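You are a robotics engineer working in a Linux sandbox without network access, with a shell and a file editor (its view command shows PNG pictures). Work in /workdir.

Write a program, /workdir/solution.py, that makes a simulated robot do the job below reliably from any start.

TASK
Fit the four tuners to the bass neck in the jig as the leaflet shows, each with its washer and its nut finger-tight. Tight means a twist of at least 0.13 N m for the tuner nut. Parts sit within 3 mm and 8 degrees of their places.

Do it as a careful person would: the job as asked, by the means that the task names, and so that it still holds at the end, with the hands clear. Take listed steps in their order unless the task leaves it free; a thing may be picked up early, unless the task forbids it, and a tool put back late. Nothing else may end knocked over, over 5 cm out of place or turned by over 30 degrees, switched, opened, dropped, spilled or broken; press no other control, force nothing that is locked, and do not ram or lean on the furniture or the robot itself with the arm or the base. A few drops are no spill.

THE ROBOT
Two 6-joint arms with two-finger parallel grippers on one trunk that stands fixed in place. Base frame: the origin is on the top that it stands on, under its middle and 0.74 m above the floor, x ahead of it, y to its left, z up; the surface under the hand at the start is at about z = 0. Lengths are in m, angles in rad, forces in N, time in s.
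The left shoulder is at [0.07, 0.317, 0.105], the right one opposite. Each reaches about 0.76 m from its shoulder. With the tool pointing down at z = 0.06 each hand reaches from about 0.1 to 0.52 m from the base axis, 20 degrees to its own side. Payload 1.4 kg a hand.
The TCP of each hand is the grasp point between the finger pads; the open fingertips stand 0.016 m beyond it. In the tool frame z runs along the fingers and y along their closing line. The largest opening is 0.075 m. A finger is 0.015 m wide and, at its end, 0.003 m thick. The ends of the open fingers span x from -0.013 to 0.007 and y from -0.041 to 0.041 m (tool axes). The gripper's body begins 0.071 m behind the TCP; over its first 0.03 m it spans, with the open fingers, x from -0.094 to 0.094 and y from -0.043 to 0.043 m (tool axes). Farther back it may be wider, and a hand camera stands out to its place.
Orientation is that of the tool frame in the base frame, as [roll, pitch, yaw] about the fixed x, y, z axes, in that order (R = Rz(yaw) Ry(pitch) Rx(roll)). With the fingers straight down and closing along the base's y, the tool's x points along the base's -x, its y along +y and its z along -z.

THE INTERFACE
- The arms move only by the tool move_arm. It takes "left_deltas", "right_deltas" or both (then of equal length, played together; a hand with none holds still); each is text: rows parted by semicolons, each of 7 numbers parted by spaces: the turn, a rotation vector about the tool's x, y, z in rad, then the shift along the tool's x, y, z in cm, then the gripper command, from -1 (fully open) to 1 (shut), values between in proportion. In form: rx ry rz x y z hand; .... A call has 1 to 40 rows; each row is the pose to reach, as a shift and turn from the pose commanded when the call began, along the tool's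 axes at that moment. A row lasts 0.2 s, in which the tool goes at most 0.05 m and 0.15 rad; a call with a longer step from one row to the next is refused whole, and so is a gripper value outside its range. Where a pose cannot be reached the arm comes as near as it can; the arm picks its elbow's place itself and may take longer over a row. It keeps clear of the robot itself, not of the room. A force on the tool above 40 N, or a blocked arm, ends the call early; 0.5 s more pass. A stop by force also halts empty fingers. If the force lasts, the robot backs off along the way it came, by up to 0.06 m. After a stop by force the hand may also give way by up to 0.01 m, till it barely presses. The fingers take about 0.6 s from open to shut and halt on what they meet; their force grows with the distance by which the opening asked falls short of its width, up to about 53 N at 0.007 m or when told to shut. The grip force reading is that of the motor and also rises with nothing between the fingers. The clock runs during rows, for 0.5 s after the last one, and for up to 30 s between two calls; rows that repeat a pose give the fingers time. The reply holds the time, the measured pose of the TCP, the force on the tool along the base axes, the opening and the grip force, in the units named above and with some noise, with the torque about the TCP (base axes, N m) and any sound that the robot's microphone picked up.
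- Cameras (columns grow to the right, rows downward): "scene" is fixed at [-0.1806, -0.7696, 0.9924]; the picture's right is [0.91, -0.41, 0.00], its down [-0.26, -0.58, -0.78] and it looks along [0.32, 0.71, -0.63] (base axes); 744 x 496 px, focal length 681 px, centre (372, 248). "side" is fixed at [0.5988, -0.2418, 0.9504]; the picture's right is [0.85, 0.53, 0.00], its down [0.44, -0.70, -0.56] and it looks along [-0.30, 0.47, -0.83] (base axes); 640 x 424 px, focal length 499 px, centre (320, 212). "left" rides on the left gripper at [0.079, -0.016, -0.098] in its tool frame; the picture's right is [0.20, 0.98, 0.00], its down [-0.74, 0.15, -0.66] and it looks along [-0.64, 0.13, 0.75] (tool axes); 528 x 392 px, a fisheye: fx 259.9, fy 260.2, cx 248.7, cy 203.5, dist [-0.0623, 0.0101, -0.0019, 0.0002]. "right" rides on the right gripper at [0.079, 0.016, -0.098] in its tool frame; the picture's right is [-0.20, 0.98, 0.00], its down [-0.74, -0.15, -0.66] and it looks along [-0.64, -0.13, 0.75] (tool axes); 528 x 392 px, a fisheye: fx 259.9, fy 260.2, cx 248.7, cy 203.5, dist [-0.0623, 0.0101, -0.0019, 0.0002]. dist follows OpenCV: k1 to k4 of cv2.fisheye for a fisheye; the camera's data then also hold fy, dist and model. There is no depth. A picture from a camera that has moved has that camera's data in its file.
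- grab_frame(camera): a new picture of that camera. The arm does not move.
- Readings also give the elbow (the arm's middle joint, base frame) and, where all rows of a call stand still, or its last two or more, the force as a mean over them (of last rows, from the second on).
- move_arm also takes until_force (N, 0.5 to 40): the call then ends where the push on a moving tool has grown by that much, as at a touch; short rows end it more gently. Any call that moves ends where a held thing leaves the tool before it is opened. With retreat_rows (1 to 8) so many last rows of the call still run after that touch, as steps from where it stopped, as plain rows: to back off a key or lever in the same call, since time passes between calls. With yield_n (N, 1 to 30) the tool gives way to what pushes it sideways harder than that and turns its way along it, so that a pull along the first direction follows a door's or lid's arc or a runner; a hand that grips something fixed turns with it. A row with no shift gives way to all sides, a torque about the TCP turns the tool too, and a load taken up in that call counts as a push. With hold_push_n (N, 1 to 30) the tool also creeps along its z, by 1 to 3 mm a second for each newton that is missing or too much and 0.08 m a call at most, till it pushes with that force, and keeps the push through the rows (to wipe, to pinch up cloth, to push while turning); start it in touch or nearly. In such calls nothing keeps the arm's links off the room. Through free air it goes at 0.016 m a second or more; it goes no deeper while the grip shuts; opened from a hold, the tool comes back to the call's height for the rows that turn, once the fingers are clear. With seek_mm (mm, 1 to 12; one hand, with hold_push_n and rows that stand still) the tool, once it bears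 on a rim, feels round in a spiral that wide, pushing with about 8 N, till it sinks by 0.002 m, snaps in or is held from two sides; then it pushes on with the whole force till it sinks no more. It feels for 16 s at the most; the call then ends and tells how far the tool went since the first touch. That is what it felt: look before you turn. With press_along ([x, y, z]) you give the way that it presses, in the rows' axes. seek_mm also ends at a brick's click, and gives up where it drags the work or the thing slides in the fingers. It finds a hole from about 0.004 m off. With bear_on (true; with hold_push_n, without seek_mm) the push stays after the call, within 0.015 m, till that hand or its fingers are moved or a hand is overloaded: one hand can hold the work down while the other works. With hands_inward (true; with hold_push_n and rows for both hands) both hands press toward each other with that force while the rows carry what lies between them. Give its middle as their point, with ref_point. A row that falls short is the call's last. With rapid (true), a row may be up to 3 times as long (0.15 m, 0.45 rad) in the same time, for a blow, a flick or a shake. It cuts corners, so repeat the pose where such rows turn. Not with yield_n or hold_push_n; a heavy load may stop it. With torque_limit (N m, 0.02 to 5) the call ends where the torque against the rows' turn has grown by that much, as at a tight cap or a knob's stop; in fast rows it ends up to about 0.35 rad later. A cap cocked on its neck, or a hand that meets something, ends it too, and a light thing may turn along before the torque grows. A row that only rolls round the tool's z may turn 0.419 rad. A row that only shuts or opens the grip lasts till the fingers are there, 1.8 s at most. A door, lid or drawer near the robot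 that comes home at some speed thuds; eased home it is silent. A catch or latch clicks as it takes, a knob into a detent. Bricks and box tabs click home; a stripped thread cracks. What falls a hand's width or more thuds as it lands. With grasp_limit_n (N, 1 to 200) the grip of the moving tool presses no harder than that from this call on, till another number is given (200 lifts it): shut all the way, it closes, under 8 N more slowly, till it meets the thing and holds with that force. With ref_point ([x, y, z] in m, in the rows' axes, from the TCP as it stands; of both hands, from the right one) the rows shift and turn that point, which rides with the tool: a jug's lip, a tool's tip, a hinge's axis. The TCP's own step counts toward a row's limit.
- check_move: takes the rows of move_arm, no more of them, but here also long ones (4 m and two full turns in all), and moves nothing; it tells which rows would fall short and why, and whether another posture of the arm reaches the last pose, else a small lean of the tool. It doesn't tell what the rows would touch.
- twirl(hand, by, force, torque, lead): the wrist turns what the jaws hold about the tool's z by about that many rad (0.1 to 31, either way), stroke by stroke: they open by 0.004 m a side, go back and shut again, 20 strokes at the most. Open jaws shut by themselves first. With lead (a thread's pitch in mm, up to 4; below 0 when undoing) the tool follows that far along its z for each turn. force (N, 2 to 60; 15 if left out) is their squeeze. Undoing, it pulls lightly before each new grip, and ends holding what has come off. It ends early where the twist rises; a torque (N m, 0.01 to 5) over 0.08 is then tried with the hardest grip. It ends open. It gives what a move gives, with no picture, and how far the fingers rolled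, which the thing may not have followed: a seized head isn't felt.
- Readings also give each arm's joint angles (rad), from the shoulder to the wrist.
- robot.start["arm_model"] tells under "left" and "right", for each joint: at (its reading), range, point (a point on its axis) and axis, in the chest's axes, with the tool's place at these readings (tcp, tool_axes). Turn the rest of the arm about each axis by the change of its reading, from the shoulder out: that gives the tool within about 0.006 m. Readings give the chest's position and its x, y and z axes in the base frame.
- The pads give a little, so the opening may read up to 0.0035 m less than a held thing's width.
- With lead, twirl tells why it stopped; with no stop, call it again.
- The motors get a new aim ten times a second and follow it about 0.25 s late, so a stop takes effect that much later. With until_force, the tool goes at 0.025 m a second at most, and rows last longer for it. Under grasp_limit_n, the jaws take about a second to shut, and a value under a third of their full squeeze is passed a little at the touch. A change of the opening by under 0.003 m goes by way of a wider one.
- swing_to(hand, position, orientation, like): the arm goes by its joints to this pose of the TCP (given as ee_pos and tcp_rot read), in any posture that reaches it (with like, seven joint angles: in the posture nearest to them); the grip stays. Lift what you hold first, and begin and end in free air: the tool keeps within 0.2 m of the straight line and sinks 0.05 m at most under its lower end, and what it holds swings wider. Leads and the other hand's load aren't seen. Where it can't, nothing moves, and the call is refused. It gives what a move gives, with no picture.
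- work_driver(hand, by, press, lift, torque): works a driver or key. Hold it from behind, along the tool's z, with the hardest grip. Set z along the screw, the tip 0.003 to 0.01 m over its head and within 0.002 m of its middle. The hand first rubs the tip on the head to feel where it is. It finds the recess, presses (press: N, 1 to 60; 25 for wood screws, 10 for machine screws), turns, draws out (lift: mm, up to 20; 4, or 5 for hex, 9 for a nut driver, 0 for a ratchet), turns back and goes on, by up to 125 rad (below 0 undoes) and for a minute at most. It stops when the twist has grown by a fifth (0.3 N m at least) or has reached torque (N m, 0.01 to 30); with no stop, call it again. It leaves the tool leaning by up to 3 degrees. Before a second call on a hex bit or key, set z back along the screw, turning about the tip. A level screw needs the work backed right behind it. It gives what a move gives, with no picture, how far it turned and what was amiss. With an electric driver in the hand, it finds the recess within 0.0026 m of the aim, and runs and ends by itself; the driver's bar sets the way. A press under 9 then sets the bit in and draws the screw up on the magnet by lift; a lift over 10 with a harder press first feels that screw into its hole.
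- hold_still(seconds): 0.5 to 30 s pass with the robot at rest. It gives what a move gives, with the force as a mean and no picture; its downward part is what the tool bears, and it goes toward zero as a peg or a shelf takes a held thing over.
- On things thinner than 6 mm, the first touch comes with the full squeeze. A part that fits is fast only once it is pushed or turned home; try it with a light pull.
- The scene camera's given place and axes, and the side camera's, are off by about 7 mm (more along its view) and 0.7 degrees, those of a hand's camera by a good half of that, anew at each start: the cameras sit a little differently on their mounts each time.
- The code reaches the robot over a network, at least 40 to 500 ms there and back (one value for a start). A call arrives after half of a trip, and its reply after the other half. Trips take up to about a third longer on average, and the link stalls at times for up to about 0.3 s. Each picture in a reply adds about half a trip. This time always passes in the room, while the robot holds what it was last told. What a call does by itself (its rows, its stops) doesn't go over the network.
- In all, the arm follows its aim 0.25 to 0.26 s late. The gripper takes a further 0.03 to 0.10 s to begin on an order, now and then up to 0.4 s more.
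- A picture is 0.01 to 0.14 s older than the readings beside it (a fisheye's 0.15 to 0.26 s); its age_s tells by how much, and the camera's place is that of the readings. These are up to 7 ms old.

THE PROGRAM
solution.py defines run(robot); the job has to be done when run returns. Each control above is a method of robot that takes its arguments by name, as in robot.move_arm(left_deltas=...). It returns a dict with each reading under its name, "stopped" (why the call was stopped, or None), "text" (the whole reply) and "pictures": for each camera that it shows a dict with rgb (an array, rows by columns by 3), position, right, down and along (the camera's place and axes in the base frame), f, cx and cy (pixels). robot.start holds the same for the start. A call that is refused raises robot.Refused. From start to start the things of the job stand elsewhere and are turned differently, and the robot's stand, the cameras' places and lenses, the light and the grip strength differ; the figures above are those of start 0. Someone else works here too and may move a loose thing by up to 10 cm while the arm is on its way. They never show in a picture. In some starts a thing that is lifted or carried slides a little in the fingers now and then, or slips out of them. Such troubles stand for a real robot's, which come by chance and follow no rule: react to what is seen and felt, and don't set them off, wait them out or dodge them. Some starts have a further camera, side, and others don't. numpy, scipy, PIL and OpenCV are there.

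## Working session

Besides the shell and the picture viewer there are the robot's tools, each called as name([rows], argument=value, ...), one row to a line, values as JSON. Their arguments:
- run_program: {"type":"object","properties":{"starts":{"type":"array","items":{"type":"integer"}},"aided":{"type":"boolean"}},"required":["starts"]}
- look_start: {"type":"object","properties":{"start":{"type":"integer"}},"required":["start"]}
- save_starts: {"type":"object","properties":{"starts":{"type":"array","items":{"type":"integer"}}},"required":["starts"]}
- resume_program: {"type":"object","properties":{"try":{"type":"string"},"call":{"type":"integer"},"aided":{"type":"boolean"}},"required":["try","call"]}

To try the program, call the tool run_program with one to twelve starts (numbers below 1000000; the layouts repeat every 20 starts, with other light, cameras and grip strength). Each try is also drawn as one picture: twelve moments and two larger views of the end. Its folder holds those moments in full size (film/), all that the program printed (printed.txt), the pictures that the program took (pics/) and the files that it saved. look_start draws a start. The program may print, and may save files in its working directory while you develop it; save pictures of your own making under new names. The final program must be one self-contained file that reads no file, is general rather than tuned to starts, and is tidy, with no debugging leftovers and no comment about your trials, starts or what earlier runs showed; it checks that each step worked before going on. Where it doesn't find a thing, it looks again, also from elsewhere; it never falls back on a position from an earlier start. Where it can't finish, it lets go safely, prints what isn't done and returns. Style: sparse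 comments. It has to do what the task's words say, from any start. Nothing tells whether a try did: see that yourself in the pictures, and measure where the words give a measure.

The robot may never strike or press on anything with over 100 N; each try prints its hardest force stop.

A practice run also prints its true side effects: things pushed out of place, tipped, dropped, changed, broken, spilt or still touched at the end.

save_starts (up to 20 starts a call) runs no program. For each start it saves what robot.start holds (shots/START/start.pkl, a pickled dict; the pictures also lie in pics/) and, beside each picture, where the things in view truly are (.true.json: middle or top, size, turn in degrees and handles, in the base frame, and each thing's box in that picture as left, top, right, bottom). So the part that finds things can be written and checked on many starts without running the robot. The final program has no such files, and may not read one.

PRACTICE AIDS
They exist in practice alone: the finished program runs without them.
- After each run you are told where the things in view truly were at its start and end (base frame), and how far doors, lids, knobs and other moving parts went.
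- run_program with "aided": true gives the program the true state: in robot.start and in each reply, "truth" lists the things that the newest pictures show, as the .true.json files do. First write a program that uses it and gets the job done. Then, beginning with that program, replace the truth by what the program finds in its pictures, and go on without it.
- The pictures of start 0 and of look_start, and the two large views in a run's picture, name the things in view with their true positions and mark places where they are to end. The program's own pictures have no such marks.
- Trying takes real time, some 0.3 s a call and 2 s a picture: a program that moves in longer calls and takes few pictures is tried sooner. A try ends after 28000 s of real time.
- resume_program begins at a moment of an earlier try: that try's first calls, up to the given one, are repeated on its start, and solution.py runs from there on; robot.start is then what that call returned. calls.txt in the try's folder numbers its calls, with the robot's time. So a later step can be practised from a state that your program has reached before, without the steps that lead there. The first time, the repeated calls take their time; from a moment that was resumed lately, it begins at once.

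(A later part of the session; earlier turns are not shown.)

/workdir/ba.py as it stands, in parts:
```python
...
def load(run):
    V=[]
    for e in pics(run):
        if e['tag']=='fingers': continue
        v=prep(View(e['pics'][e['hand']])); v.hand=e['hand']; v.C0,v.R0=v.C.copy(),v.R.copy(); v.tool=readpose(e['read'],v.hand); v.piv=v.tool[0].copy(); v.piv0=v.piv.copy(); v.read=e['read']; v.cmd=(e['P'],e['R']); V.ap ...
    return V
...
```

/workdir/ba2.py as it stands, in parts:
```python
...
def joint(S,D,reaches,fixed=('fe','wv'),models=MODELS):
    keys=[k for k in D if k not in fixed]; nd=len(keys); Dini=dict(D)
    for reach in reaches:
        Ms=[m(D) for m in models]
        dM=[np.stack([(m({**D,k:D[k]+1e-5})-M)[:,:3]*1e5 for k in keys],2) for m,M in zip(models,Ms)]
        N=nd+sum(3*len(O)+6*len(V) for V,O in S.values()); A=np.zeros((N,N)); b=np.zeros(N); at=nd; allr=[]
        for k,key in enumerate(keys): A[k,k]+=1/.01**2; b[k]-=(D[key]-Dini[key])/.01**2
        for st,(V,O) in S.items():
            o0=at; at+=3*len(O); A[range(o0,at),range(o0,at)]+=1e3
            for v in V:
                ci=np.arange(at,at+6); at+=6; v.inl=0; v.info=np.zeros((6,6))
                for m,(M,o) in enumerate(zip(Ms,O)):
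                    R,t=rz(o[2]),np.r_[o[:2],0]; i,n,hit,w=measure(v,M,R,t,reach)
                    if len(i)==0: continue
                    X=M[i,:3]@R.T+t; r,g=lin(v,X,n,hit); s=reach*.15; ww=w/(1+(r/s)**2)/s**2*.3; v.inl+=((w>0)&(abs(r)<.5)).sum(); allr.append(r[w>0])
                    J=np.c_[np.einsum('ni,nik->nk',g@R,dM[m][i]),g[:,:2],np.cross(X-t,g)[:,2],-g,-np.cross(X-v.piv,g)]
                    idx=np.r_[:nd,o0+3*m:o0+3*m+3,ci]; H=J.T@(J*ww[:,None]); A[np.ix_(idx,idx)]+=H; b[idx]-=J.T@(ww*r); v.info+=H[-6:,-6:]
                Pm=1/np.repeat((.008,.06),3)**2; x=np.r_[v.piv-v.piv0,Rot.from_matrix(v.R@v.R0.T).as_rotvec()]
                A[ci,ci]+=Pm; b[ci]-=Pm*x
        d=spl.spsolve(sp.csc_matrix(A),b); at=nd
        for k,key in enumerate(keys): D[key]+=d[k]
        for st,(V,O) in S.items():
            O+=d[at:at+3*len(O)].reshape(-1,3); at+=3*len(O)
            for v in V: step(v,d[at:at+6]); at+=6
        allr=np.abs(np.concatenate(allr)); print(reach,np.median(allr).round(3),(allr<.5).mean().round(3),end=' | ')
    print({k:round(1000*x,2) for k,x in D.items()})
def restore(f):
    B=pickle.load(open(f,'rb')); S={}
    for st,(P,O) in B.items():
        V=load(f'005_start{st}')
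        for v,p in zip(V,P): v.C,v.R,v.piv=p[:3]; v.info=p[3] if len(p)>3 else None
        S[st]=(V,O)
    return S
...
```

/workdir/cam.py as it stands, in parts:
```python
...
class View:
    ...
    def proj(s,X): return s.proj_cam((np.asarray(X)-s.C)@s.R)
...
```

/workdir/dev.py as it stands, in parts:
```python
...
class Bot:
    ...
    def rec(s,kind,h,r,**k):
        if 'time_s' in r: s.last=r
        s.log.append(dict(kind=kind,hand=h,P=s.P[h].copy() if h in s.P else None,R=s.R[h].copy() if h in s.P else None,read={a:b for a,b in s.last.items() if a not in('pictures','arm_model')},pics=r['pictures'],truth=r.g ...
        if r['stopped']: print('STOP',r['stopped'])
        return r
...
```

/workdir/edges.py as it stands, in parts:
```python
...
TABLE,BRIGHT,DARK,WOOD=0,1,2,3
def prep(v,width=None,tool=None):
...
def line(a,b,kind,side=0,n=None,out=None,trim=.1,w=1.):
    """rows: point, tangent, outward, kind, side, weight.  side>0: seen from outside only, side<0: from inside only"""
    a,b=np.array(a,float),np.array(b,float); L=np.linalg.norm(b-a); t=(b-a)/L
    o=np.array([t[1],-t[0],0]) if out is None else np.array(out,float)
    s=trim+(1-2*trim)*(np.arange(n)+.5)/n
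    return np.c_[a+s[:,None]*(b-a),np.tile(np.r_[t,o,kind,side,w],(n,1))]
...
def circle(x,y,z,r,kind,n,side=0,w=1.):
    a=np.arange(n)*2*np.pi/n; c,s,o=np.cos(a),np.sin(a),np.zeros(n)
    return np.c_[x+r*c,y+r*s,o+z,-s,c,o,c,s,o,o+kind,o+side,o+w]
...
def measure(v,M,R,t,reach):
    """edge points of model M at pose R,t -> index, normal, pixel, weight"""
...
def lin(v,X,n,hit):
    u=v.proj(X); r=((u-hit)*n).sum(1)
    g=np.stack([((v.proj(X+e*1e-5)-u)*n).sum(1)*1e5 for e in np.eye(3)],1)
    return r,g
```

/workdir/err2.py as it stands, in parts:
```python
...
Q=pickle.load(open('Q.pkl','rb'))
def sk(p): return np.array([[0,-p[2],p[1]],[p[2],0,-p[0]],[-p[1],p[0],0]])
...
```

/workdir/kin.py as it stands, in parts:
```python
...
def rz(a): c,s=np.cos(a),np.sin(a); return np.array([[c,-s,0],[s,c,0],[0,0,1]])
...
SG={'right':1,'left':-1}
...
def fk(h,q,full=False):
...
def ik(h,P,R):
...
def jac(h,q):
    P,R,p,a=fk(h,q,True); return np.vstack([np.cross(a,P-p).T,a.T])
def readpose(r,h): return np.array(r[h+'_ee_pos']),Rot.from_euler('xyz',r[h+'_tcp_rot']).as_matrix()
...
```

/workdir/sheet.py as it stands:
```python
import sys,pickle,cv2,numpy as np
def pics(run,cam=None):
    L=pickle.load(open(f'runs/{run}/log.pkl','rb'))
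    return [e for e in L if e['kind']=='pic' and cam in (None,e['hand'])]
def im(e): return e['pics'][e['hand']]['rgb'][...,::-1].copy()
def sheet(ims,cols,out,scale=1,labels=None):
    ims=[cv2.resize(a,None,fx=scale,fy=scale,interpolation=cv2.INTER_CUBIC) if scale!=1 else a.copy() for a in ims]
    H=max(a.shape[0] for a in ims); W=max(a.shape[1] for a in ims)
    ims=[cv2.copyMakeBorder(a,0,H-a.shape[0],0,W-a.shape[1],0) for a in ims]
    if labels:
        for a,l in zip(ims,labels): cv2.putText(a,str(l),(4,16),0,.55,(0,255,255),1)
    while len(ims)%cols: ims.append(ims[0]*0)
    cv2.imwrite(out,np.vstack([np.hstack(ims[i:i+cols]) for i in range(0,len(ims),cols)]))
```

View /workdir/v/a.png

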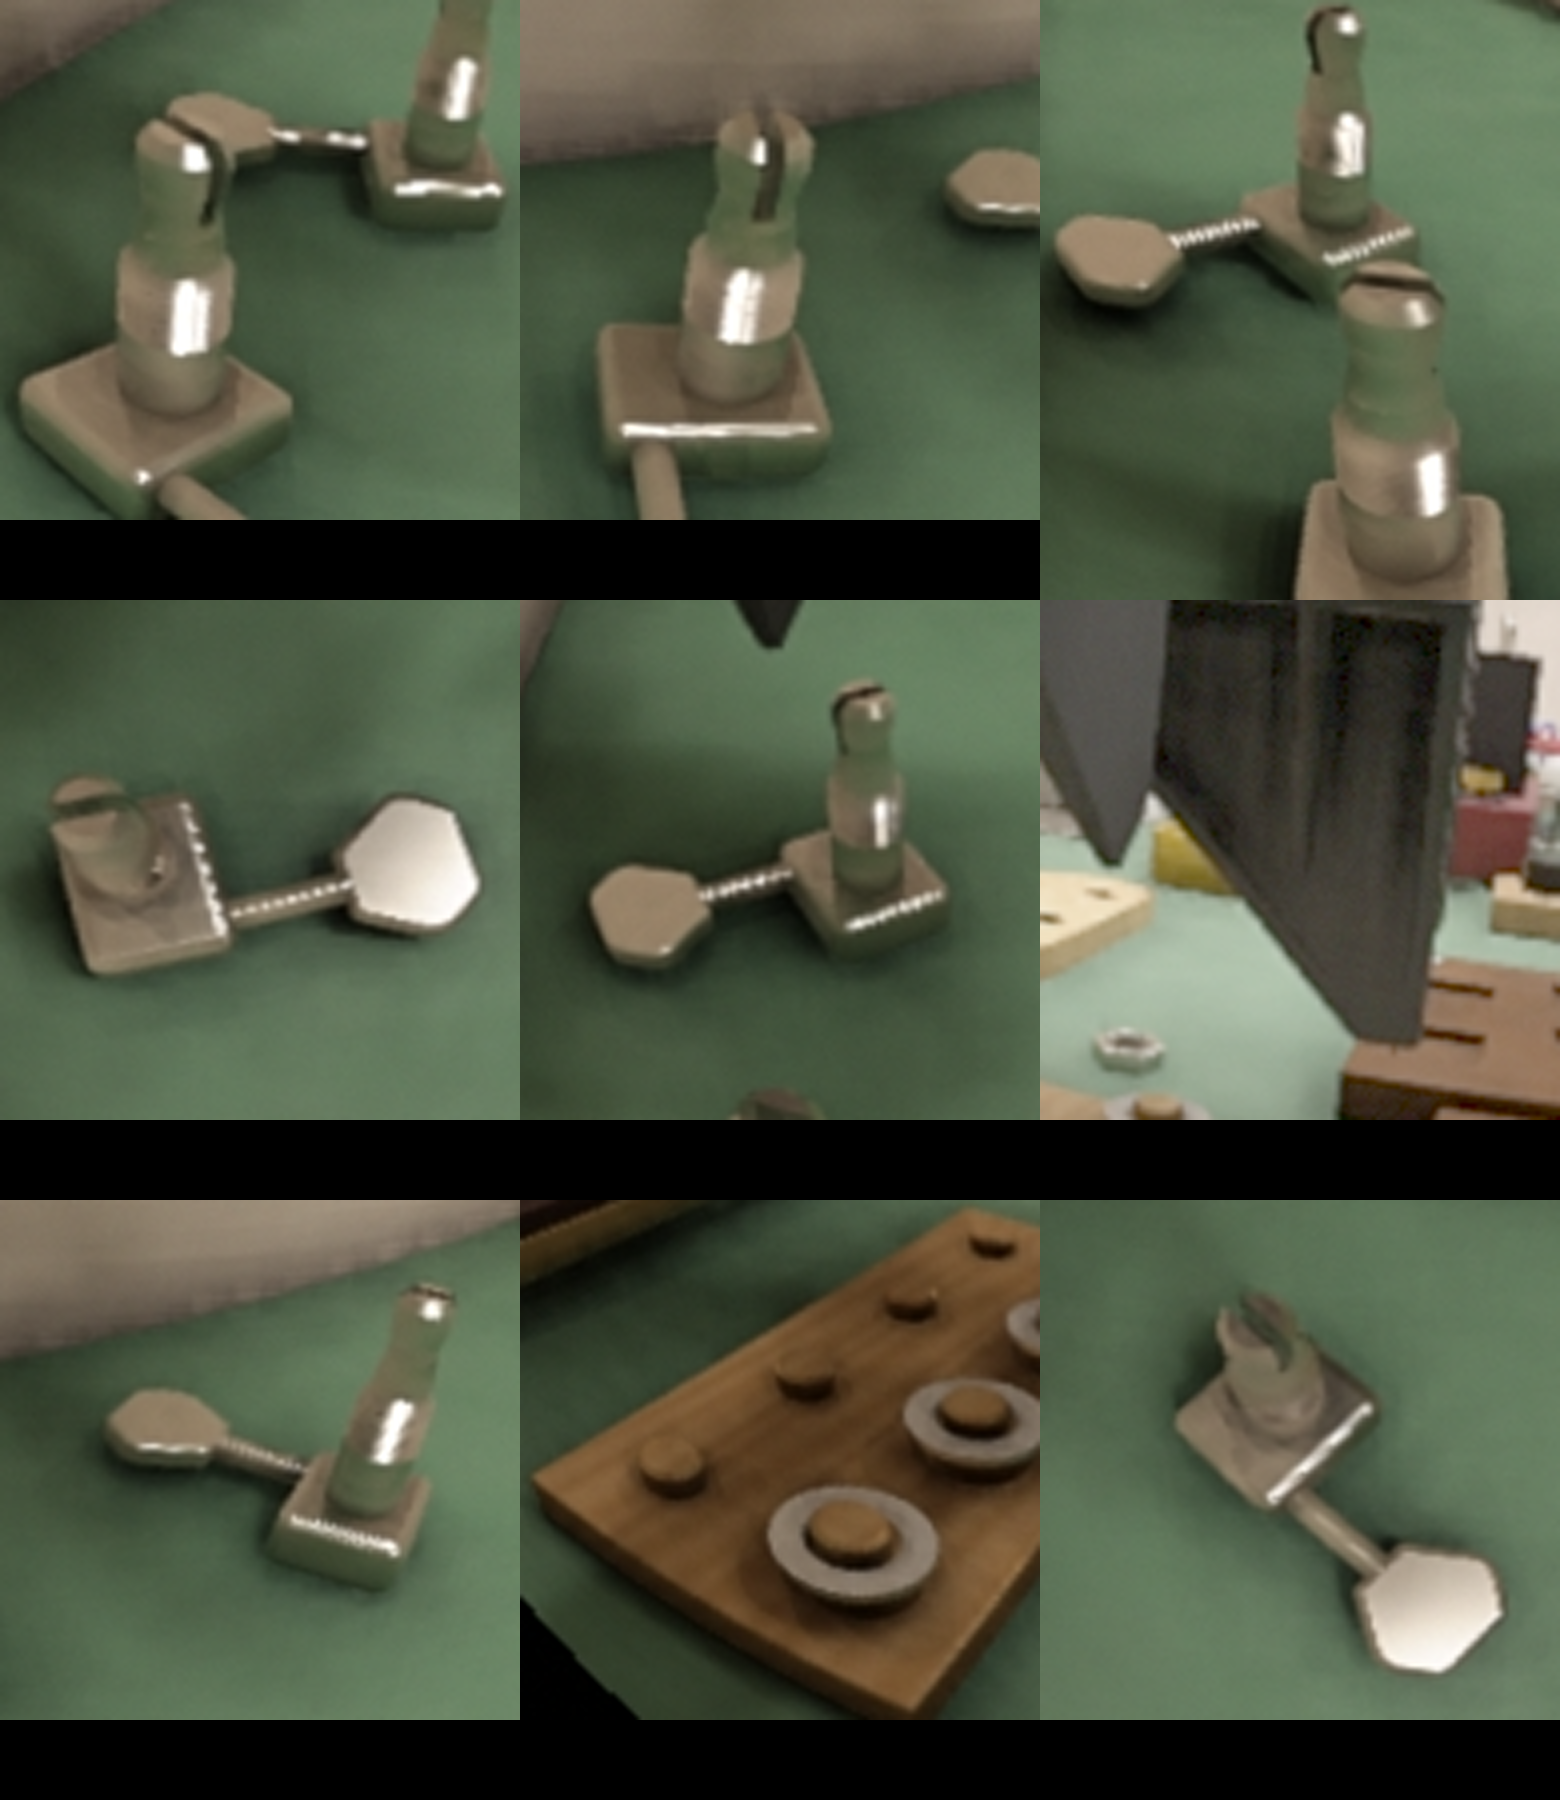

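```bash
cd /workdir; cat err.py; cat > err3.py <<'EOF'
from err2 import *
from scipy.optimize import minimize
def feats2(h,e):
    q=e['q']; P,R,p,a=fk(h,q,True); J=jac(h,q); Z=np.zeros((3,3)); A=rz(SG[h]*q[0]); I=np.eye(3)
    r=lambda X: (A.T@(X-p[0]))[0]
    F={}
    F['mp']=np.r_[R,Z]; F['mr']=np.r_[Z,R]
    G=np.block([[I,-sk(P-p[0])],[Z,I]])
    F['gauge']=G[:,[0,1,5]]*[1,1,2]; F['bz']=G[:,2:3]; F['bt']=G[:,3:5]
    for k in range(6): F['off%d'%k]=J[:,k:k+1]
    F['lashv']=(J*np.tanh((e['qc']-q)/.004))[:,[0,4,5]]
    F['lashh']=(J*np.tanh((e['qc']-q)/.004))[:,1:4]
    F['defl']=J*(e['qc']-q)
    F['grav']=J[:,1:4]*[(r(p[2])+2*r(p[4]))/3-.02,r(p[4])-r(p[2]),r(P)-r(p[3])]
    F['g5']=J[:,4:5]*(a[4]@np.cross(P-p[4],[0,0,1]))
    F['lin']=J*(q-[.5,.3,1.5,1.2,1.57,0])
    F['sin']=np.c_[J*np.sin(q),J*np.cos(q)]
    F['sin2']=np.c_[J*np.sin(2*q),J*np.cos(2*q)]
    F['armp']=np.r_[A,Z]; F['armr']=np.r_[Z,A]
    Wm=R@rz(SG[h]*q[5]).T
    F['wr']=np.r_[np.cross(Wm.T,P-p[4]).T,Wm]; F['wp']=np.r_[Wm,Z]
    F['len']=np.r_[np.c_[(p[2]-p[1])/.264,(p[3]-p[2])/.252],np.zeros((3,2))]
    return F
data=[]
for (st,h),E in Q.items():
    if (st,h)==(16,'left'): continue
    E=[e for e in E if np.sqrt(np.diag(np.linalg.inv(e['info']+np.eye(6))))[:3].max()<.002]
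    F=[feats2(h,e) for e in E]; names=list(F[0])
    K={n:(lambda X:X@X.T)(np.vstack([f[n] for f in F])) for n in names}
    from scipy.linalg import block_diag
    K['meas']=block_diag(*[np.linalg.inv(e['info']+np.eye(6)) for e in E]); K['np']=np.diag(np.tile([1,1,1,0,0,0.],len(E))); K['nr']=np.diag(np.tile([0,0,0,1,1,1.],len(E)))
    data.append([K,np.concatenate([np.r_[e['dp'],e['dr']] for e in E]),np.ones(len(E)),(st,h)])
names=list(K); x0=np.log([{'meas':2,'np':3e-4,'nr':1e-3,'defl':.1,'grav':.03,'g5':.03}.get(n,.02 if n[:3]=='off' else .005) for n in names])
def f(x):
    L=0; g=np.zeros(len(x))
    for K,y,w,_ in data:
        k=np.repeat(w>0,6); ix=np.ix_(k,k); C=sum(K[n][ix]*np.exp(2*s) for n,s in zip(names,x)); Ci=np.linalg.inv(C); a=Ci@y[k]
        L+=.5*(y[k]@a+np.linalg.slogdet(C)[1]); W=Ci-np.outer(a,a); g+=[(W*K[n][ix]).sum()*np.exp(2*s) for n,s in zip(names,x)]
    return L,g
x=x0
for it in range(3):
    x=minimize(f,x,jac=True,method='L-BFGS-B',bounds=[(-11,2)]*len(x),options=dict(maxiter=60)).x
    R=[]
    for d in data:
        K,y,w,_=d; C=sum(K[n]*np.exp(2*s) for n,s in zip(names,x))
        for i in range(len(w)):
            k=w>0; k[i]=False; k=np.repeat(k,6); j=np.arange(6*i,6*i+6); G=np.linalg.solve(C[np.ix_(k,k)],C[np.ix_(k,j)]).T
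            r=y[j]-G@y[k]; S=C[np.ix_(j,j)]-G@C[np.ix_(k,j)]; R.append(r); w[i]=r@np.linalg.solve(S,r)<25
    R=np.array(R); print(sum((d[2]==0).sum() for d in data),len(R),(1.48*np.median(abs(R),0)*np.r_[[1000]*3,[57.3]*3]).round(2),{n:float('%.2g'%np.exp(s)) for n,s in zip(names,x)})
for K,y,w,nm in data:
    k=np.repeat(w>0,6); C=sum(K[n]*np.exp(2*s) for n,s in zip(names,x)); a=np.linalg.solve(C[np.ix_(k,k)],y[k])
    E=[e for e in Q[nm] if np.sqrt(np.diag(np.linalg.inv(e['info']+np.eye(6))))[:3].max()<.002]; F=[feats2(nm[1],e) for e in E]
    print(nm,{n:(np.vstack([f[n] for f in F])[k].T@a*np.exp(2*x[names.index(n)])*1000).round(0).tolist() for n in ('mp','off1','off2','off3','off4','off5','lashv','lashh','defl','grav','g5')})
EOF
time python err3.py
```

```text
from ba2 import *
S=restore('ba1.pkl'); Q={}
for st,(V,O) in S.items():
    for h in SG:
        U=[v for v in V if v.hand==h]
        mR=Rot.from_matrix([v.tool[1].T@v.R0 for v in U]).mean().as_matrix(); mp=np.median([v.tool[1].T@(v.C0-v.tool[0]) for v in U],0)
        for v in U:
            R=v.R0@mR.T; P=v.C0-R@mp
            Q.setdefault((st,h),[]).append(dict(q=ik(h,P,R),qc=ik(h,*v.cmd),C=v.C,R=v.R,piv=v.piv,info=v.info,mp=mp,mR=mR,dp=v.piv-v.piv0,dr=Rot.from_matrix(v.R@v.R0.T).as_rotvec(),Rt=R,f=v.read[h+'_force']))
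pickle.dump(Q,open('Q.pkl','wb'))
for k in ((7,'right'),(17,'left')):
    for e in Q[k]:
        sd=np.sqrt(np.diag(np.linalg.inv(e['info']+np.eye(6))))
        print(np.round(e['q'],2),np.round(1000*e['dp'],1),np.round(np.degrees(e['dr']),1),np.round(np.degrees(e['Rt'].T@e['dr']),1),round(1000*sd[:3].max(),1))
6 233 [0.46 0.44 0.42 0.12 0.12 0.07] {'mp': 0.0028, 'mr': 0.0054, 'gauge': 0.0077, 'bz': 0.0038, 'bt': 0.014, 'off0': 0.00046, 'off1': 0.012, 'off2': 0.0074, 'off3': 0.036, 'off4': 0.027, 'off5': 0.022, 'lashv': 0.002, 'lashh': 1.7e-05, 'defl': 0.037, 'grav': 0.023, 'g5': 0.00046, 'lin': 3.9e-05, 'sin': 9.8e-05, 'sin2': 0.00063, 'armp': 1.7e-05, 'armr': 5.4e-05, 'wr': 0.003, 'wp': 1.7e-05, 'len': 0.0024, 'meas': 3.6, 'np': 0.00029, 'nr': 1.7e-05}
7 233 [0.39 0.41 0.39 0.09 0.12 0.07] {'mp': 0.0026, 'mr': 0.0046, 'gauge': 0.0077, 'bz': 0.0026, 'bt': 0.014, 'off0': 0.00043, 'off1': 0.0071, 'off2': 0.0022, 'off3': 0.04, 'off4': 0.025, 'off5': 0.022, 'lashv': 0.002, 'lashh': 3.4e-05, 'defl': 0.092, 'grav': 0.031, 'g5': 0.00049, 'lin': 3.5e-05, 'sin': 2.2e-05, 'sin2': 0.00089, 'armp': 1.7e-05, 'armr': 5.3e-05, 'wr': 0.0041, 'wp': 1.7e-05, 'len': 0.0027, 'meas': 0.69, 'np': 0.00032, 'nr': 0.00085}
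8 233 [0.39 0.43 0.39 0.08 0.12 0.07] {'mp': 0.0026, 'mr': 0.0047, 'gauge': 0.0078, 'bz': 0.0027, 'bt': 0.014, 'off0': 0.00033, 'off1': 0.0073, 'off2': 0.0036, 'off3': 0.037, 'off4': 0.026, 'off5': 0.022, 'lashv': 0.0021, 'lashh': 1.7e-05, 'defl': 0.053, 'grav': 0.031, 'g5': 0.00077, 'lin': 2.8e-05, 'sin': 2.1e-05, 'sin2': 0.0009, 'armp': 1.7e-05, 'armr': 4.6e-05, 'wr': 1.7e-05, 'wp': 1.7e-05, 'len': 0.0026, 'meas': 0.69, 'np': 0.00032, 'nr': 0.00088}
(16, 'right') {'mp': [-0.0, -3.0, -2.0], 'off1': [10.0], 'off2': [-1.0], 'off3': [-58.0], 'off4': [-19.0], 'off5': [9.0], 'lashv': [-4.0, -0.0, -1.0], 'lashh': [0.0, 0.0, -0.0], 'defl': [65.0, -52.0, -41.0, -19.0, -28.0, -34.0], 'grav': [34.0, -12.0, 43.0], 'g5': [-0.0]}
(15, 'right') {'mp': [-6.0, 3.0, 3.0], 'off1': [5.0], 'off2': [0.0], 'off3': [-39.0], 'off4': [-19.0], 'off5': [-2.0], 'lashv': [-4.0, -1.0, -1.0], 'lashh': [0.0, 0.0, -0.0], 'defl': [19.0, -41.0, -39.0, -27.0, -11.0, -28.0], 'grav': [28.0, -1.0, 35.0], 'g5': [-0.0]}
(15, 'left') {'mp': [2.0, 3.0, 2.0], 'off1': [5.0], 'off2': [1.0], 'off3': [29.0], 'off4': [26.0], 'off5': [-19.0], 'lashv': [-4.0, -1.0, -0.0], 'lashh': [-0.0, 0.0, -0.0], 'defl': [9.0, -38.0, 5.0, -29.0, -4.0, -4.0], 'grav': [23.0, 35.0, 41.0], 'g5': [-0.0]}
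(7, 'right') {'mp': [4.0, 2.0, 1.0], 'off1': [7.0], 'off2': [3.0], 'off3': [46.0], 'off4': [34.0], 'off5': [-50.0], 'lashv': [-3.0, -1.0, -1.0], 'lashh': [-0.0, 0.0, -0.0], 'defl': [-28.0, -70.0, -24.0, -54.0, -6.0, -52.0], 'grav': [34.0, 31.0, 29.0], 'g5': [-0.0]}
(7, 'left') {'mp': [-2.0, 3.0, 1.0], 'off1': [2.0], 'off2': [1.0], 'off3': [-14.0], 'off4': [-18.0], 'off5': [-20.0], 'lashv': [-3.0, -0.0, -0.0], 'lashh': [-0.0, 0.0, -0.0], 'defl': [-1.0, -33.0, -15.0, -34.0, -2.0, -52.0], 'grav': [26.0, 25.0, 18.0], 'g5': [-0.0]}
(6, 'right') {'mp': [-3.0, -1.0, 2.0], 'off1': [3.0], 'off2': [2.0], 'off3': [15.0], 'off4': [3.0], 'off5': [7.0], 'lashv': [-3.0, -1.0, -1.0], 'lashh': [0.0, 0.0, -0.0], 'defl': [1.0, -47.0, -22.0, -41.0, -6.0, -97.0], 'grav': [26.0, 23.0, 44.0], 'g5': [-0.0]}
(6, 'left') {'mp': [-3.0, -1.0, -0.0], 'off1': [-1.0], 'off2': [2.0], 'off3': [0.0], 'off4': [-46.0], 'off5': [20.0], 'lashv': [-4.0, -1.0, -1.0], 'lashh': [-0.0, 0.0, -0.0], 'defl': [9.0, -41.0, -4.0, -41.0, -5.0, -14.0], 'grav': [27.0, 33.0, 23.0], 'g5': [-0.0]}
(17, 'right') {'mp': [2.0, 1.0, 0.0], 'off1': [8.0], 'off2': [1.0], 'off3': [50.0], 'off4': [-31.0], 'off5': [7.0], 'lashv': [-3.0, -1.0, -1.0], 'lashh': [-0.0, 0.0, -0.0], 'defl': [3.0, -64.0, -53.0, -61.0, -8.0, -62.0], 'grav': [30.0, 30.0, 28.0], 'g5': [-0.0]}
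(17, 'left') {'mp': [2.0, 3.0, -2.0], 'off1': [10.0], 'off2': [-1.0], 'off3': [-43.0], 'off4': [-9.0], 'off5': [18.0], 'lashv': [-3.0, -1.0, -1.0], 'lashh': [-0.0, -0.0, 0.0], 'defl': [9.0, -36.0, -4.0, -10.0, -17.0, -31.0], 'grav': [25.0, -1.0, 10.0], 'g5': [-0.0]}
real	0m24.033s
user	0m46.760s
sys	0m0.383s
```

```bash
cd /workdir; python -c "
from sheet import *
from cam import *
out=[]
for run,h,k in (('005_start6','right',3),('005_start17','left',3),('005_start6','right',1)):
  e=pics(run,h)[k]; v=View(e['pics'][h]); P,R=readpose(e['read'],h); w=e['read'][h+'_width']/2
  a=cv2.resize((255*(im(e)/255.)**.5).astype('uint8'),None,fx=4,fy=4,interpolation=cv2.INTER_CUBIC)
  for s in (-1,1):
    for p in ((.005,w,.016),(.005,w+.003,.016),(-.002,w,.016),(-.015,w,0),(.007,w,0),(.007,w+.008,0),(-.032,w,-.02),(.007,w+.016,-.02)):
      u=v.proj(P+R@(np.array(p)*[1,s,1])); cv2.circle(a,tuple((4*u+1.5).round().astype(int)),3,(0,0,255),-1)
  out.append(a[560:1120,300:1700])
sheet(out,1,'v/a.png')
"
```

```text
(no output)
```

View /workdir/v/a.png

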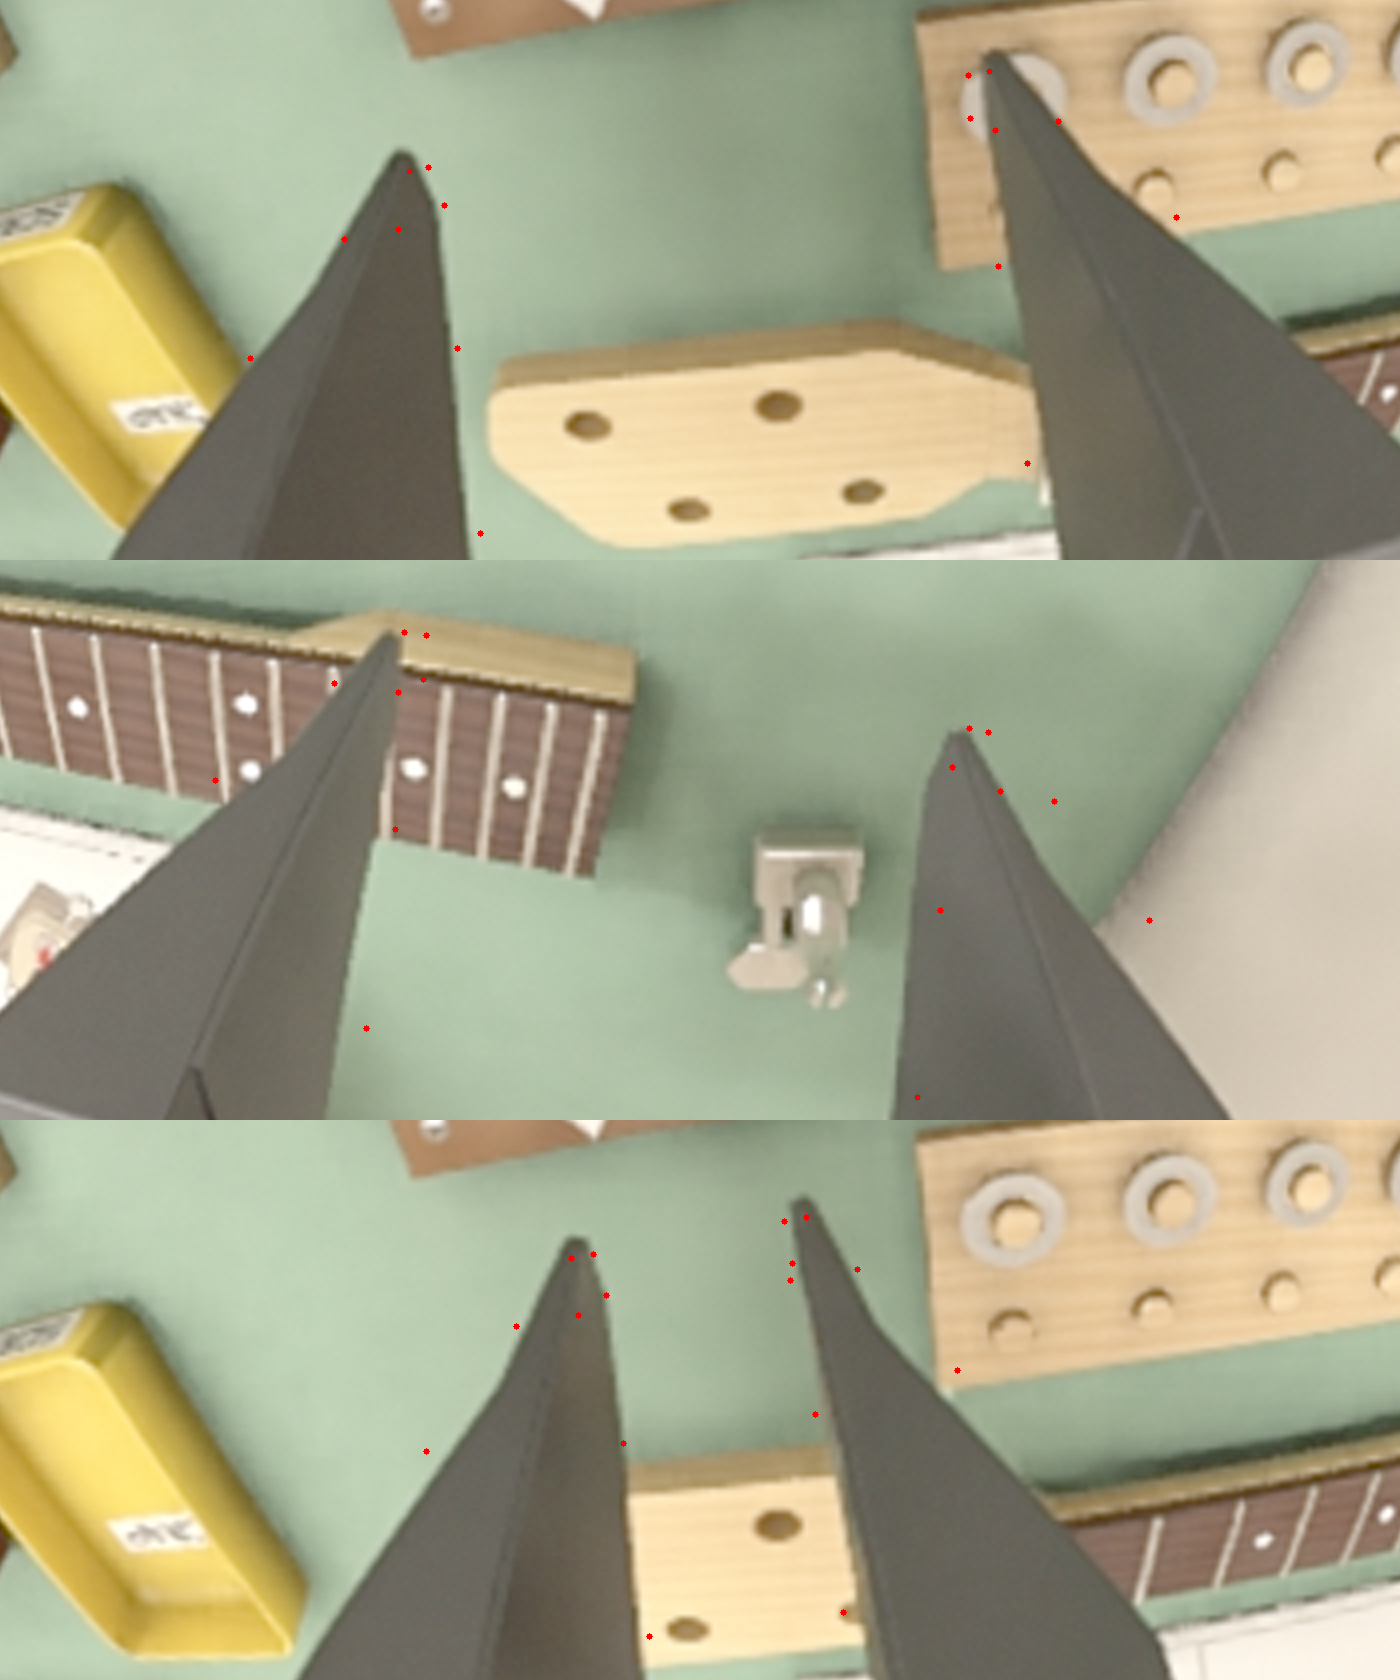

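```bash
cd /workdir; cat > fing.py <<'EOF'
from edges import *; from sheet import *; import pickle
np.set_printoptions(legacy='1.25')
F0=dict(x1=.005,t1=.0035,x2=.007,t2=.008,x3=.007,t3=.010,x4=.007,t4=.022,x5=-.004,i5=0,x6=-.036,i6=0,x7=.005,z7=.016,t7=.0015)
def fingers(d,w):
    globals().update(d); M=[]
    for s in (-1,1):
        M+=[line([x1,s*(w+t1),.013],[x2,s*(w+t2),-.003],DARK,0,10,out=[0,s,0],trim=0),line([x3,s*(w+t3),-.010],[x4,s*(w+t4),-.03],DARK,0,10,out=[0,s,0],trim=0),
            line([x5,s*(w+i5),.013],[x6,s*(w+i6),-.02],DARK,0,14,out=[0,-s,0],trim=0),line([x7,s*(w+t7-.0003),z7],[x7,s*(w+t7+.0003),z7],DARK,0,3,out=[.7,0,.7],trim=0,w=2)]
    return np.vstack(M)
def mk(pic,r,h):
    v=prep(View(pic)); v.block*=0; P,R=readpose(r,h); F=np.diag([-1.,1,-1]); v.C=F@R.T@(v.C-P); v.R=F@R.T@v.R; v.w=r[h+'_width']/2; v.rgb=None; return v
FL=np.diag([-1.,1,-1])
G={}
for st in range(20):
    s=pickle.load(open(f'shots/{st}/start.pkl','rb'))
    for h in SG: G[st,h]=[mk(s['pictures'][h],s,h)]
for st in (16,7,15,6,17):
    for h in SG:
        P=pics(f'005_start{st}',h)
        for k in (0,1,3,6,12):
            v=mk(P[k]['pics'][h],P[k]['read'],h); v.C,v.R=G[st,h][0].C,G[st,h][0].R; G[st,h].append(v)
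for h in SG:
    print(h,np.mean([FL@G[st,h][0].C for st in range(20)],0)*1000,np.std([G[st,h][0].C for st in range(20)],0)*1000, np.degrees(np.std([Rot.from_matrix(G[st,h][0].R@G[0,h][0].R.T).as_rotvec() for st in range(20)],0)))
D=dict(F0); keys=list(D); nd=len(keys); X={k:np.zeros(6) for k in G}
for V in G.values():
    for v in V: v.C0,v.R0=v.C.copy(),v.R.copy()
for reach in (16,16,12,10,8,6,5,4,3,3,3,2,2,2):
    N=nd+6*len(G); A=np.zeros((N,N)); b=np.zeros(N); allr=[]
    for k,key in enumerate(keys): sg=(.0002 if key=='z7' else .0003 if reach>9 else .004); A[k,k]+=1/sg**2; b[k]-=(D[key]-F0[key])/sg**2
    for gi,(key,V) in enumerate(G.items()):
        ci=nd+6*gi+np.arange(6)
        for v in V:
            v.C=v.C0+X[key][:3]; v.R=Rot.from_rotvec(X[key][3:]).as_matrix()@v.R0
            M=fingers(D,v.w); dM=np.stack([(fingers({**D,k:D[k]+1e-5},v.w)-M)[:,:3]*1e5 for k in keys],2)
            i,n,hit,w=measure(v,M,FL,np.zeros(3),reach); Xw=M[i,:3]@FL; r,g=lin(v,Xw,n,hit); s=reach*.15; ww=w/(1+(r/s)**2)/s**2*.3; allr.append(r[w>0])
            J=np.c_[np.einsum('ni,nik->nk',g@FL,dM[i]),-g,-np.cross(Xw-v.C,g)]; idx=np.r_[:nd,ci]; A[np.ix_(idx,idx)]+=J.T@(J*ww[:,None]); b[idx]-=J.T@(ww*r)
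        Pm=1/np.repeat((.003,.005),3)**2; A[ci,ci]+=Pm; b[ci]-=Pm*X[key]
    d=np.linalg.solve(A,b)
    for k,key in enumerate(keys): D[key]+=d[k]
    for gi,key in enumerate(G): X[key]+=d[nd+6*gi:nd+6*gi+6]
    a=np.abs(np.concatenate(allr)); print(reach,np.median(a).round(3),(a<.5).mean().round(3),end=' | ')
print({k:round(1000*x,2) for k,x in D.items()})
Y=np.array([np.r_[FL@x[:3],FL@x[3:]] for x in X.values()])*1000; print(Y.mean(0),Y.std(0))
for st in (16,15,7,6,17):
    for h in SG: print(st,h,(1000*np.r_[FL@X[st,h][:3],FL@X[st,h][3:]]).round(1))
EOF
python fing.py
```

```text
right [ 78.535   16.2019 -99.0464] [0.4312 0.3926 0.3399] [0.0619 0.0571 0.0356]
left [ 78.6265 -16.3124 -97.764 ] [0.1261 0.1275 0.1514] [0.0483 0.059  0.0584]
16 4.674 0.042 | 16 1.96 0.175 | 12 0.861 0.338 | 10 0.477 0.521 | 8 0.375 0.632 | 6 0.182 0.862 | 5 0.152 0.9 | 4 0.144 0.911 | 3 0.14 0.921 | 3 0.134 0.92 | 3 0.131 0.921 | 2 0.13 0.928 | 2 0.122 0.925 | 2 0.12 0.925 | {'x1': 6.47, 't1': 3.13, 'x2': 6.42, 't2': 5.98, 'x3': 6.65, 't3': 6.58, 'x4': 6.63, 't4': 14.78, 'x5': -6.49, 'i5': -0.25, 'x6': -36.89, 'i6': 1.4, 'x7': 5.68, 'z7': 15.98, 't7': 1.51}
[ 0.0358  0.9401  0.1391 -1.307   0.0326 -1.2228] [3.928  2.0405 3.9515 2.8953 3.1536 2.8985]
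16 right [-0.9 -2.8 -0.6 -0.9 -0.4  3.8]
16 left [-5.4  1.  10.2 -6.8  9.5 -1.7]
15 right [-5.5  2.6  6.9  0.2 -2.5 -1.9]
15 left [ 1.   2.7  0.5  0.8  1.  -5.8]
7 right [ 4.4  1.7  4.1 -3.6 -4.8 -5.6]
7 left [-3.   2.5  1.4 -5.6 -2.2 -2.5]
6 right [-4.5 -0.7  3.9  3.3 -2.6 -3. ]
6 left [-3.2 -1.3 -1.2 -1.8 -1.1  3.5]
17 right [ 1.1  1.5  1.2  4.2  1.6 -2.9]
17 left [ 0.5  1.6 -0.6 -3.3  6.7 -6.4]
```

```bash
cd /workdir; python - <<'EOF'
from cam import *; from sheet import *
for h in SG:
  for st in (16,7,15,6,17):
    P=pics(f'005_start{st}',h); a=[];b=[]
    for e in P:
        v=View(e['pics'][h]); p,R=readpose(e['read'],h); a.append(R.T@(v.C-p)); b.append(R.T@v.R)
    m=Rot.from_matrix(b).mean()
    print(h,st,np.median(a,0)*1000,np.std(a,0)*1000,m.as_rotvec(),np.std((m.inv()*Rot.from_matrix(b)).as_rotvec(),0)*1000,v.f,v.c)
e=P[8]; print({k:x for k,x in e['pics'][h].items() if k!='rgb'}); print(e['read'])
# noise of the readings
L=pickle.load(open('runs/005_start7/log.pkl','rb'))
d=[]
for e in L:
    r=e['read']; q=np.delete(r['right_joint angles'],2); p,R=readpose(r,'right'); d.append(ik('right',p,R)-q)
print(np.mean(d,0)*1000,np.std(d,0)*1000)
EOF
```

```text
right 16 [ 78.6649  15.8376 -99.0225] [0.4179 0.2913 0.1645] [-0.5162 -0.6324  1.6894] [0.9032 0.8507 0.8161] [259.9 260.2] [248.7 203.5]
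right 7 [ 78.2864  15.8497 -99.2896] [0.4068 0.2816 0.162 ] [-0.515  -0.6316  1.689 ] [0.7695 0.802  0.7667] [259.9 260.2] [248.7 203.5]
right 15 [ 78.1761  16.07   -99.2136] [0.3116 0.386  0.181 ] [-0.5146 -0.6323  1.6897] [0.5932 0.617  0.5177] [259.9 260.2] [248.7 203.5]
right 6 [ 78.9887  16.5736 -99.1029] [0.3292 0.2384 0.144 ] [-0.5153 -0.6327  1.6898] [0.6325 0.6653 0.61  ] [259.9 260.2] [248.7 203.5]
right 17 [ 78.8749  15.8433 -99.2348] [0.4086 0.3237 0.166 ] [-0.5152 -0.6328  1.6902] [0.8301 0.6873 0.7176] [259.9 260.2] [248.7 203.5]
left 16 [ 78.569  -16.2867 -97.8122] [0.18   0.1585 0.1519] [-0.6002 -0.487   1.3036] [1.1707 0.5734 0.5467] [259.9 260.2] [248.7 203.5]
left 7 [ 78.626  -16.2608 -97.7961] [0.1236 0.1729 0.122 ] [-0.5995 -0.4874  1.3027] [0.7403 0.8553 0.7324] [259.9 260.2] [248.7 203.5]
left 15 [ 78.627  -16.2591 -97.764 ] [0.1764 0.1293 0.1216] [-0.5992 -0.488   1.3037] [0.6253 0.6236 0.7679] [259.9 260.2] [248.7 203.5]
left 6 [ 78.5968 -16.3272 -97.7811] [0.1483 0.143  0.1776] [-0.6002 -0.4876  1.3038] [0.7217 0.5347 0.6363] [259.9 260.2] [248.7 203.5]
left 17 [ 78.5402 -16.3216 -97.7735] [0.134 0.218 0.154] [-0.5997 -0.4878  1.3044] [0.76   0.6196 0.5677] [259.9 260.2] [248.7 203.5]
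{'position': array([0.2513, 0.2987, 0.2234]), 'right': array([ 0.9757,  0.2185, -0.0131]), 'down': array([ 0.1742, -0.7386,  0.6512]), 'along': array([ 0.1327, -0.6376, -0.7588]), 'f': 259.9, 'cx': 248.7, 'cy': 203.5, 'fy': 260.2, 'dist': array([-0.0623,  0.0101, -0.0019,  0.0002]), 'model': 'fisheye', 'age_s': 0.245}
{'stopped': None, 'text': "time_s: 181.2\nleft_ee_pos: [0.2675, 0.2205, 0.1252]\nleft_tcp_rot: [-3.128, -0.003, 1.587]\nleft_force: [0.6, 0.7, -1.5]\nleft_mean force: [-0.61, 0.62, -1.69]\nleft_torque: [-0.02, -0.03, 0.03]\nleft_width: 0.0747\nleft_grip_force: 0.0\nleft_joint angles: [0.532, -0.101, 0.0, 1.923, 1.335, 1.567, -1.023]\nleft_elbow: [0.0537, 0.3059, 0.3715]\nright_ee_pos: [0.3494, -0.3008, 0.1199]\nright_tcp_rot: [-3.136, 0.009, 3.14]\nright_force: [-1.4, 0.3, -0.8]\nright_mean force: [-1.71, 0.17, -0.54]\nright_torque: [0.01, -0.01, -0.01]\nright_width: 0.0752\nright_grip_force: 0.0\nright_joint angles: [0.0, 0.227, 0.0, 1.592, 1.316, 1.576, 0.002]\nright_elbow: [0.139, -0.3016, 0.3624]\nleft joints allow a turn about the tool's z of: [0.873, -3.316]\nchest position: [-0.0001, -0.0, 0.1051]\nchest axes: [[1.0, 0.0, 0.0], [0.0, 1.0, 0.0], [0.0, 0.0, 1.0]]", 'time_s': 181.2, 'left_ee_pos': [0.2675, 0.2205, 0.1252], 'left_tcp_rot': [-3.128, -0.003, 1.587], 'left_force': [0.6, 0.7, -1.5], 'left_mean force': [-0.61, 0.62, -1.69], 'left_torque': [-0.02, -0.03, 0.03], 'left_width': 0.0747, 'left_grip_force': 0.0, 'left_joint angles': [0.532, -0.101, 0.0, 1.923, 1.335, 1.567, -1.023], 'left_elbow': [0.0537, 0.3059, 0.3715], 'right_ee_pos': [0.3494, -0.3008, 0.1199], 'right_tcp_rot': [-3.136, 0.009, 3.14], 'right_force': [-1.4, 0.3, -0.8], 'right_mean force': [-1.71, 0.17, -0.54], 'right_torque': [0.01, -0.01, -0.01], 'right_width': 0.0752, 'right_grip_force':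 0.0, 'right_joint angles': [0.0, 0.227, 0.0, 1.592, 1.316, 1.576, 0.002], 'right_elbow': [0.139, -0.3016, 0.3624], "left joints allow a turn about the tool's z of": [0.873, -3.316], 'chest position': [-0.0001, -0.0, 0.1051], 'chest axes': [[1.0, 0.0, 0.0], [0.0, 1.0, 0.0], [0.0, 0.0, 1.0]]}
[ 0.0067  0.0017 -0.443   0.2034  0.0339  0.1784] [0.7441 0.9289 1.1753 1.0139 0.7412 0.8634]
```

```bash
cd /workdir; python - <<'EOF'
from cam import *; from sheet import *
for h in SG:
    P=pics(f'005_start7',h)
    for e in P[:16]:
        v=View(e['pics'][h]); p,R=readpose(e['read'],h); q=np.delete(e['read'][h+'_joint angles'],2); p2,R2=fk(h,q)
        mR=Rot.from_rotvec([-0.5152,-0.6324,1.6896] if h=='right' else [-0.5998,-0.4875,1.3036]).as_matrix(); R3=v.R@mR.T
        print(h,(1000*R.T@(v.C-p)).round(1),(1000*R3.T@(v.C-p)).round(1),(1000*R3.T@(v.C-p2)).round(1),q.round(2))
EOF
```

```text
right [ 78.3  15.8 -99. ] [ 78.3  15.8 -99. ] [ 78.2  16.  -99.3] [0.46 0.1  1.75 1.31 1.57 0.45]
right [ 78.2  15.9 -99.1] [ 78.3  16.  -99.1] [ 77.9  16.  -99.1] [0.46 0.1  1.75 1.31 1.56 0.45]
right [ 78.3  15.8 -99. ] [ 78.3  15.9 -99. ] [ 78.1  15.8 -99.5] [0.46 0.09 1.75 1.3  1.56 0.45]
right [ 78.2  15.9 -99.1] [ 78.2  16.  -99.1] [ 78.   15.7 -99.2] [0.46 0.09 1.75 1.3  1.56 0.45]
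right [ 78.1  16.  -99.2] [ 78.2  16.  -99.1] [ 78.3  15.9 -99.1] [0.5  0.09 1.97 1.06 1.56 0.5 ]
right [ 78.   16.1 -99.4] [ 78.1  16.1 -99.3] [ 77.9  16.  -99.5] [0.54 0.09 2.05 1.   1.57 0.2 ]
right [ 78.6  15.5 -99.3] [ 78.6  15.6 -99.2] [ 78.3  15.6 -99.6] [ 0.58  0.14  1.92  1.07  1.57 -0.45]
right [ 78.8  15.8 -99.6] [ 78.9  15.8 -99.4] [ 79.2  16.1 -99.2] [ 0.82  0.12  1.99  1.02  1.57 -0.74]
right [ 79.5  16.  -99.3] [ 79.4  16.3 -99.3] [ 79.6  16.2 -99.5] [ 0.91  0.08  1.96  1.11  1.57 -1.27]
right [ 79.1  15.9 -99.3] [ 79.2  16.1 -99.3] [ 79.2  16.3 -99.1] [ 0.74 -0.04  1.88  1.29  1.57 -1.02]
right [ 78.4  15.6 -99.3] [ 78.5  15.7 -99.3] [ 78.7  15.5 -99.2] [0.61 0.11 1.61 1.42 1.57 0.07]
right [ 77.9  16.  -99.1] [ 78.   16.1 -99. ] [ 77.6  16.1 -99.6] [0.44 0.03 1.86 1.26 1.57 0.77]
right [ 78.   16.6 -99.1] [ 78.   16.6 -99.1] [ 77.8  17.  -99.6] [ 0.3  -0.09  2.12  1.11  1.57  1.34]
right [ 78.1  16.6 -99.2] [ 78.2  16.5 -99.2] [ 78.2  16.8 -99. ] [ 0.28 -0.09  2.22  1.    1.57  1.16]
right [ 78.5  15.7 -99.4] [ 78.6  15.7 -99.4] [ 78.2  15.6 -99.6] [0.47 0.26 1.8  1.38 1.42 0.45]
right [ 78.   15.9 -99.3] [ 78.2  16.1 -99.1] [ 77.6  16.  -98.9] [ 0.55 -0.11  2.02  0.92  1.69  0.36]
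left [ 78.6 -16.3 -97.9] [ 78.7 -16.3 -97.8] [ 78.5 -16.4 -97.8] [0.05 0.37 1.41 1.37 1.56 0.05]
left [ 78.6 -16.2 -97.8] [ 78.6 -16.1 -97.8] [ 78.4 -16.2 -97.5] [0.05 0.37 1.42 1.36 1.57 0.05]
left [ 78.8 -16.3 -98. ] [ 78.8 -16.1 -98. ] [ 78.8 -16.2 -97.6] [0.05 0.37 1.42 1.36 1.57 0.05]
left [ 78.7 -16.2 -97.9] [ 78.7 -16.  -97.8] [ 78.9 -16.2 -97.6] [0.05 0.37 1.42 1.36 1.57 0.05]
left [ 78.7 -16.6 -97.8] [ 78.9 -16.4 -97.7] [ 78.9 -16.6 -97.7] [0.08 0.34 1.59 1.22 1.57 0.08]
left [ 78.8 -16.1 -97.8] [ 78.7 -16.2 -97.9] [ 78.4 -16.6 -98.2] [ 0.25  0.24  1.53  1.4   1.57 -0.6 ]
left [ 78.5 -16.3 -97.8] [ 78.5 -16.2 -97.8] [ 79.2 -16.1 -97.9] [-0.02  0.17  1.8   1.18  1.57  1.01]
left [ 78.4 -16.1 -97.6] [ 78.6 -16.  -97.5] [ 78.3 -16.  -98.1] [ 0.11 -0.04  2.05  1.14  1.57  0.12]
left [ 78.8 -16.3 -97.8] [ 78.7 -16.4 -97.9] [ 79.  -16.5 -97.7] [ 0.53 -0.1   1.92  1.34  1.57 -1.03]
left [ 78.8 -16.  -97.7] [ 78.8 -16.2 -97.6] [ 78.7 -16.4 -97.9] [ 0.48 -0.15  2.18  1.11  1.57 -1.26]
left [ 78.6 -16.3 -97.6] [ 78.6 -16.1 -97.7] [ 78.7 -15.9 -97.5] [0.18 0.73 0.98 1.42 1.57 0.17]
left [ 78.6 -16.6 -97.9] [ 78.5 -16.6 -97.9] [ 78.4 -16.8 -98.3] [ 0.33  0.63  1.03  1.46  1.57 -0.88]
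left [ 78.8 -16.3 -97.6] [ 78.8 -16.2 -97.6] [ 78.9 -16.3 -97.6] [ 0.45  0.66  1.14  1.33  1.57 -1.28]
left [ 78.8 -16.2 -97.7] [ 78.8 -16.2 -97.7] [ 78.7 -16.1 -98. ] [ 0.59  0.81  0.84  1.44  1.57 -0.98]
left [ 78.6 -16.4 -97.5] [ 78.6 -16.3 -97.5] [ 78.8 -16.3 -97.3] [ 0.63  0.59  1.25  1.32  1.57 -0.07]
left [ 78.6 -16.1 -97.6] [ 78.6 -16.2 -97.6] [ 79.1 -16.3 -97.6] [ 0.83  0.6   1.18  1.35  1.57 -0.9 ]
```

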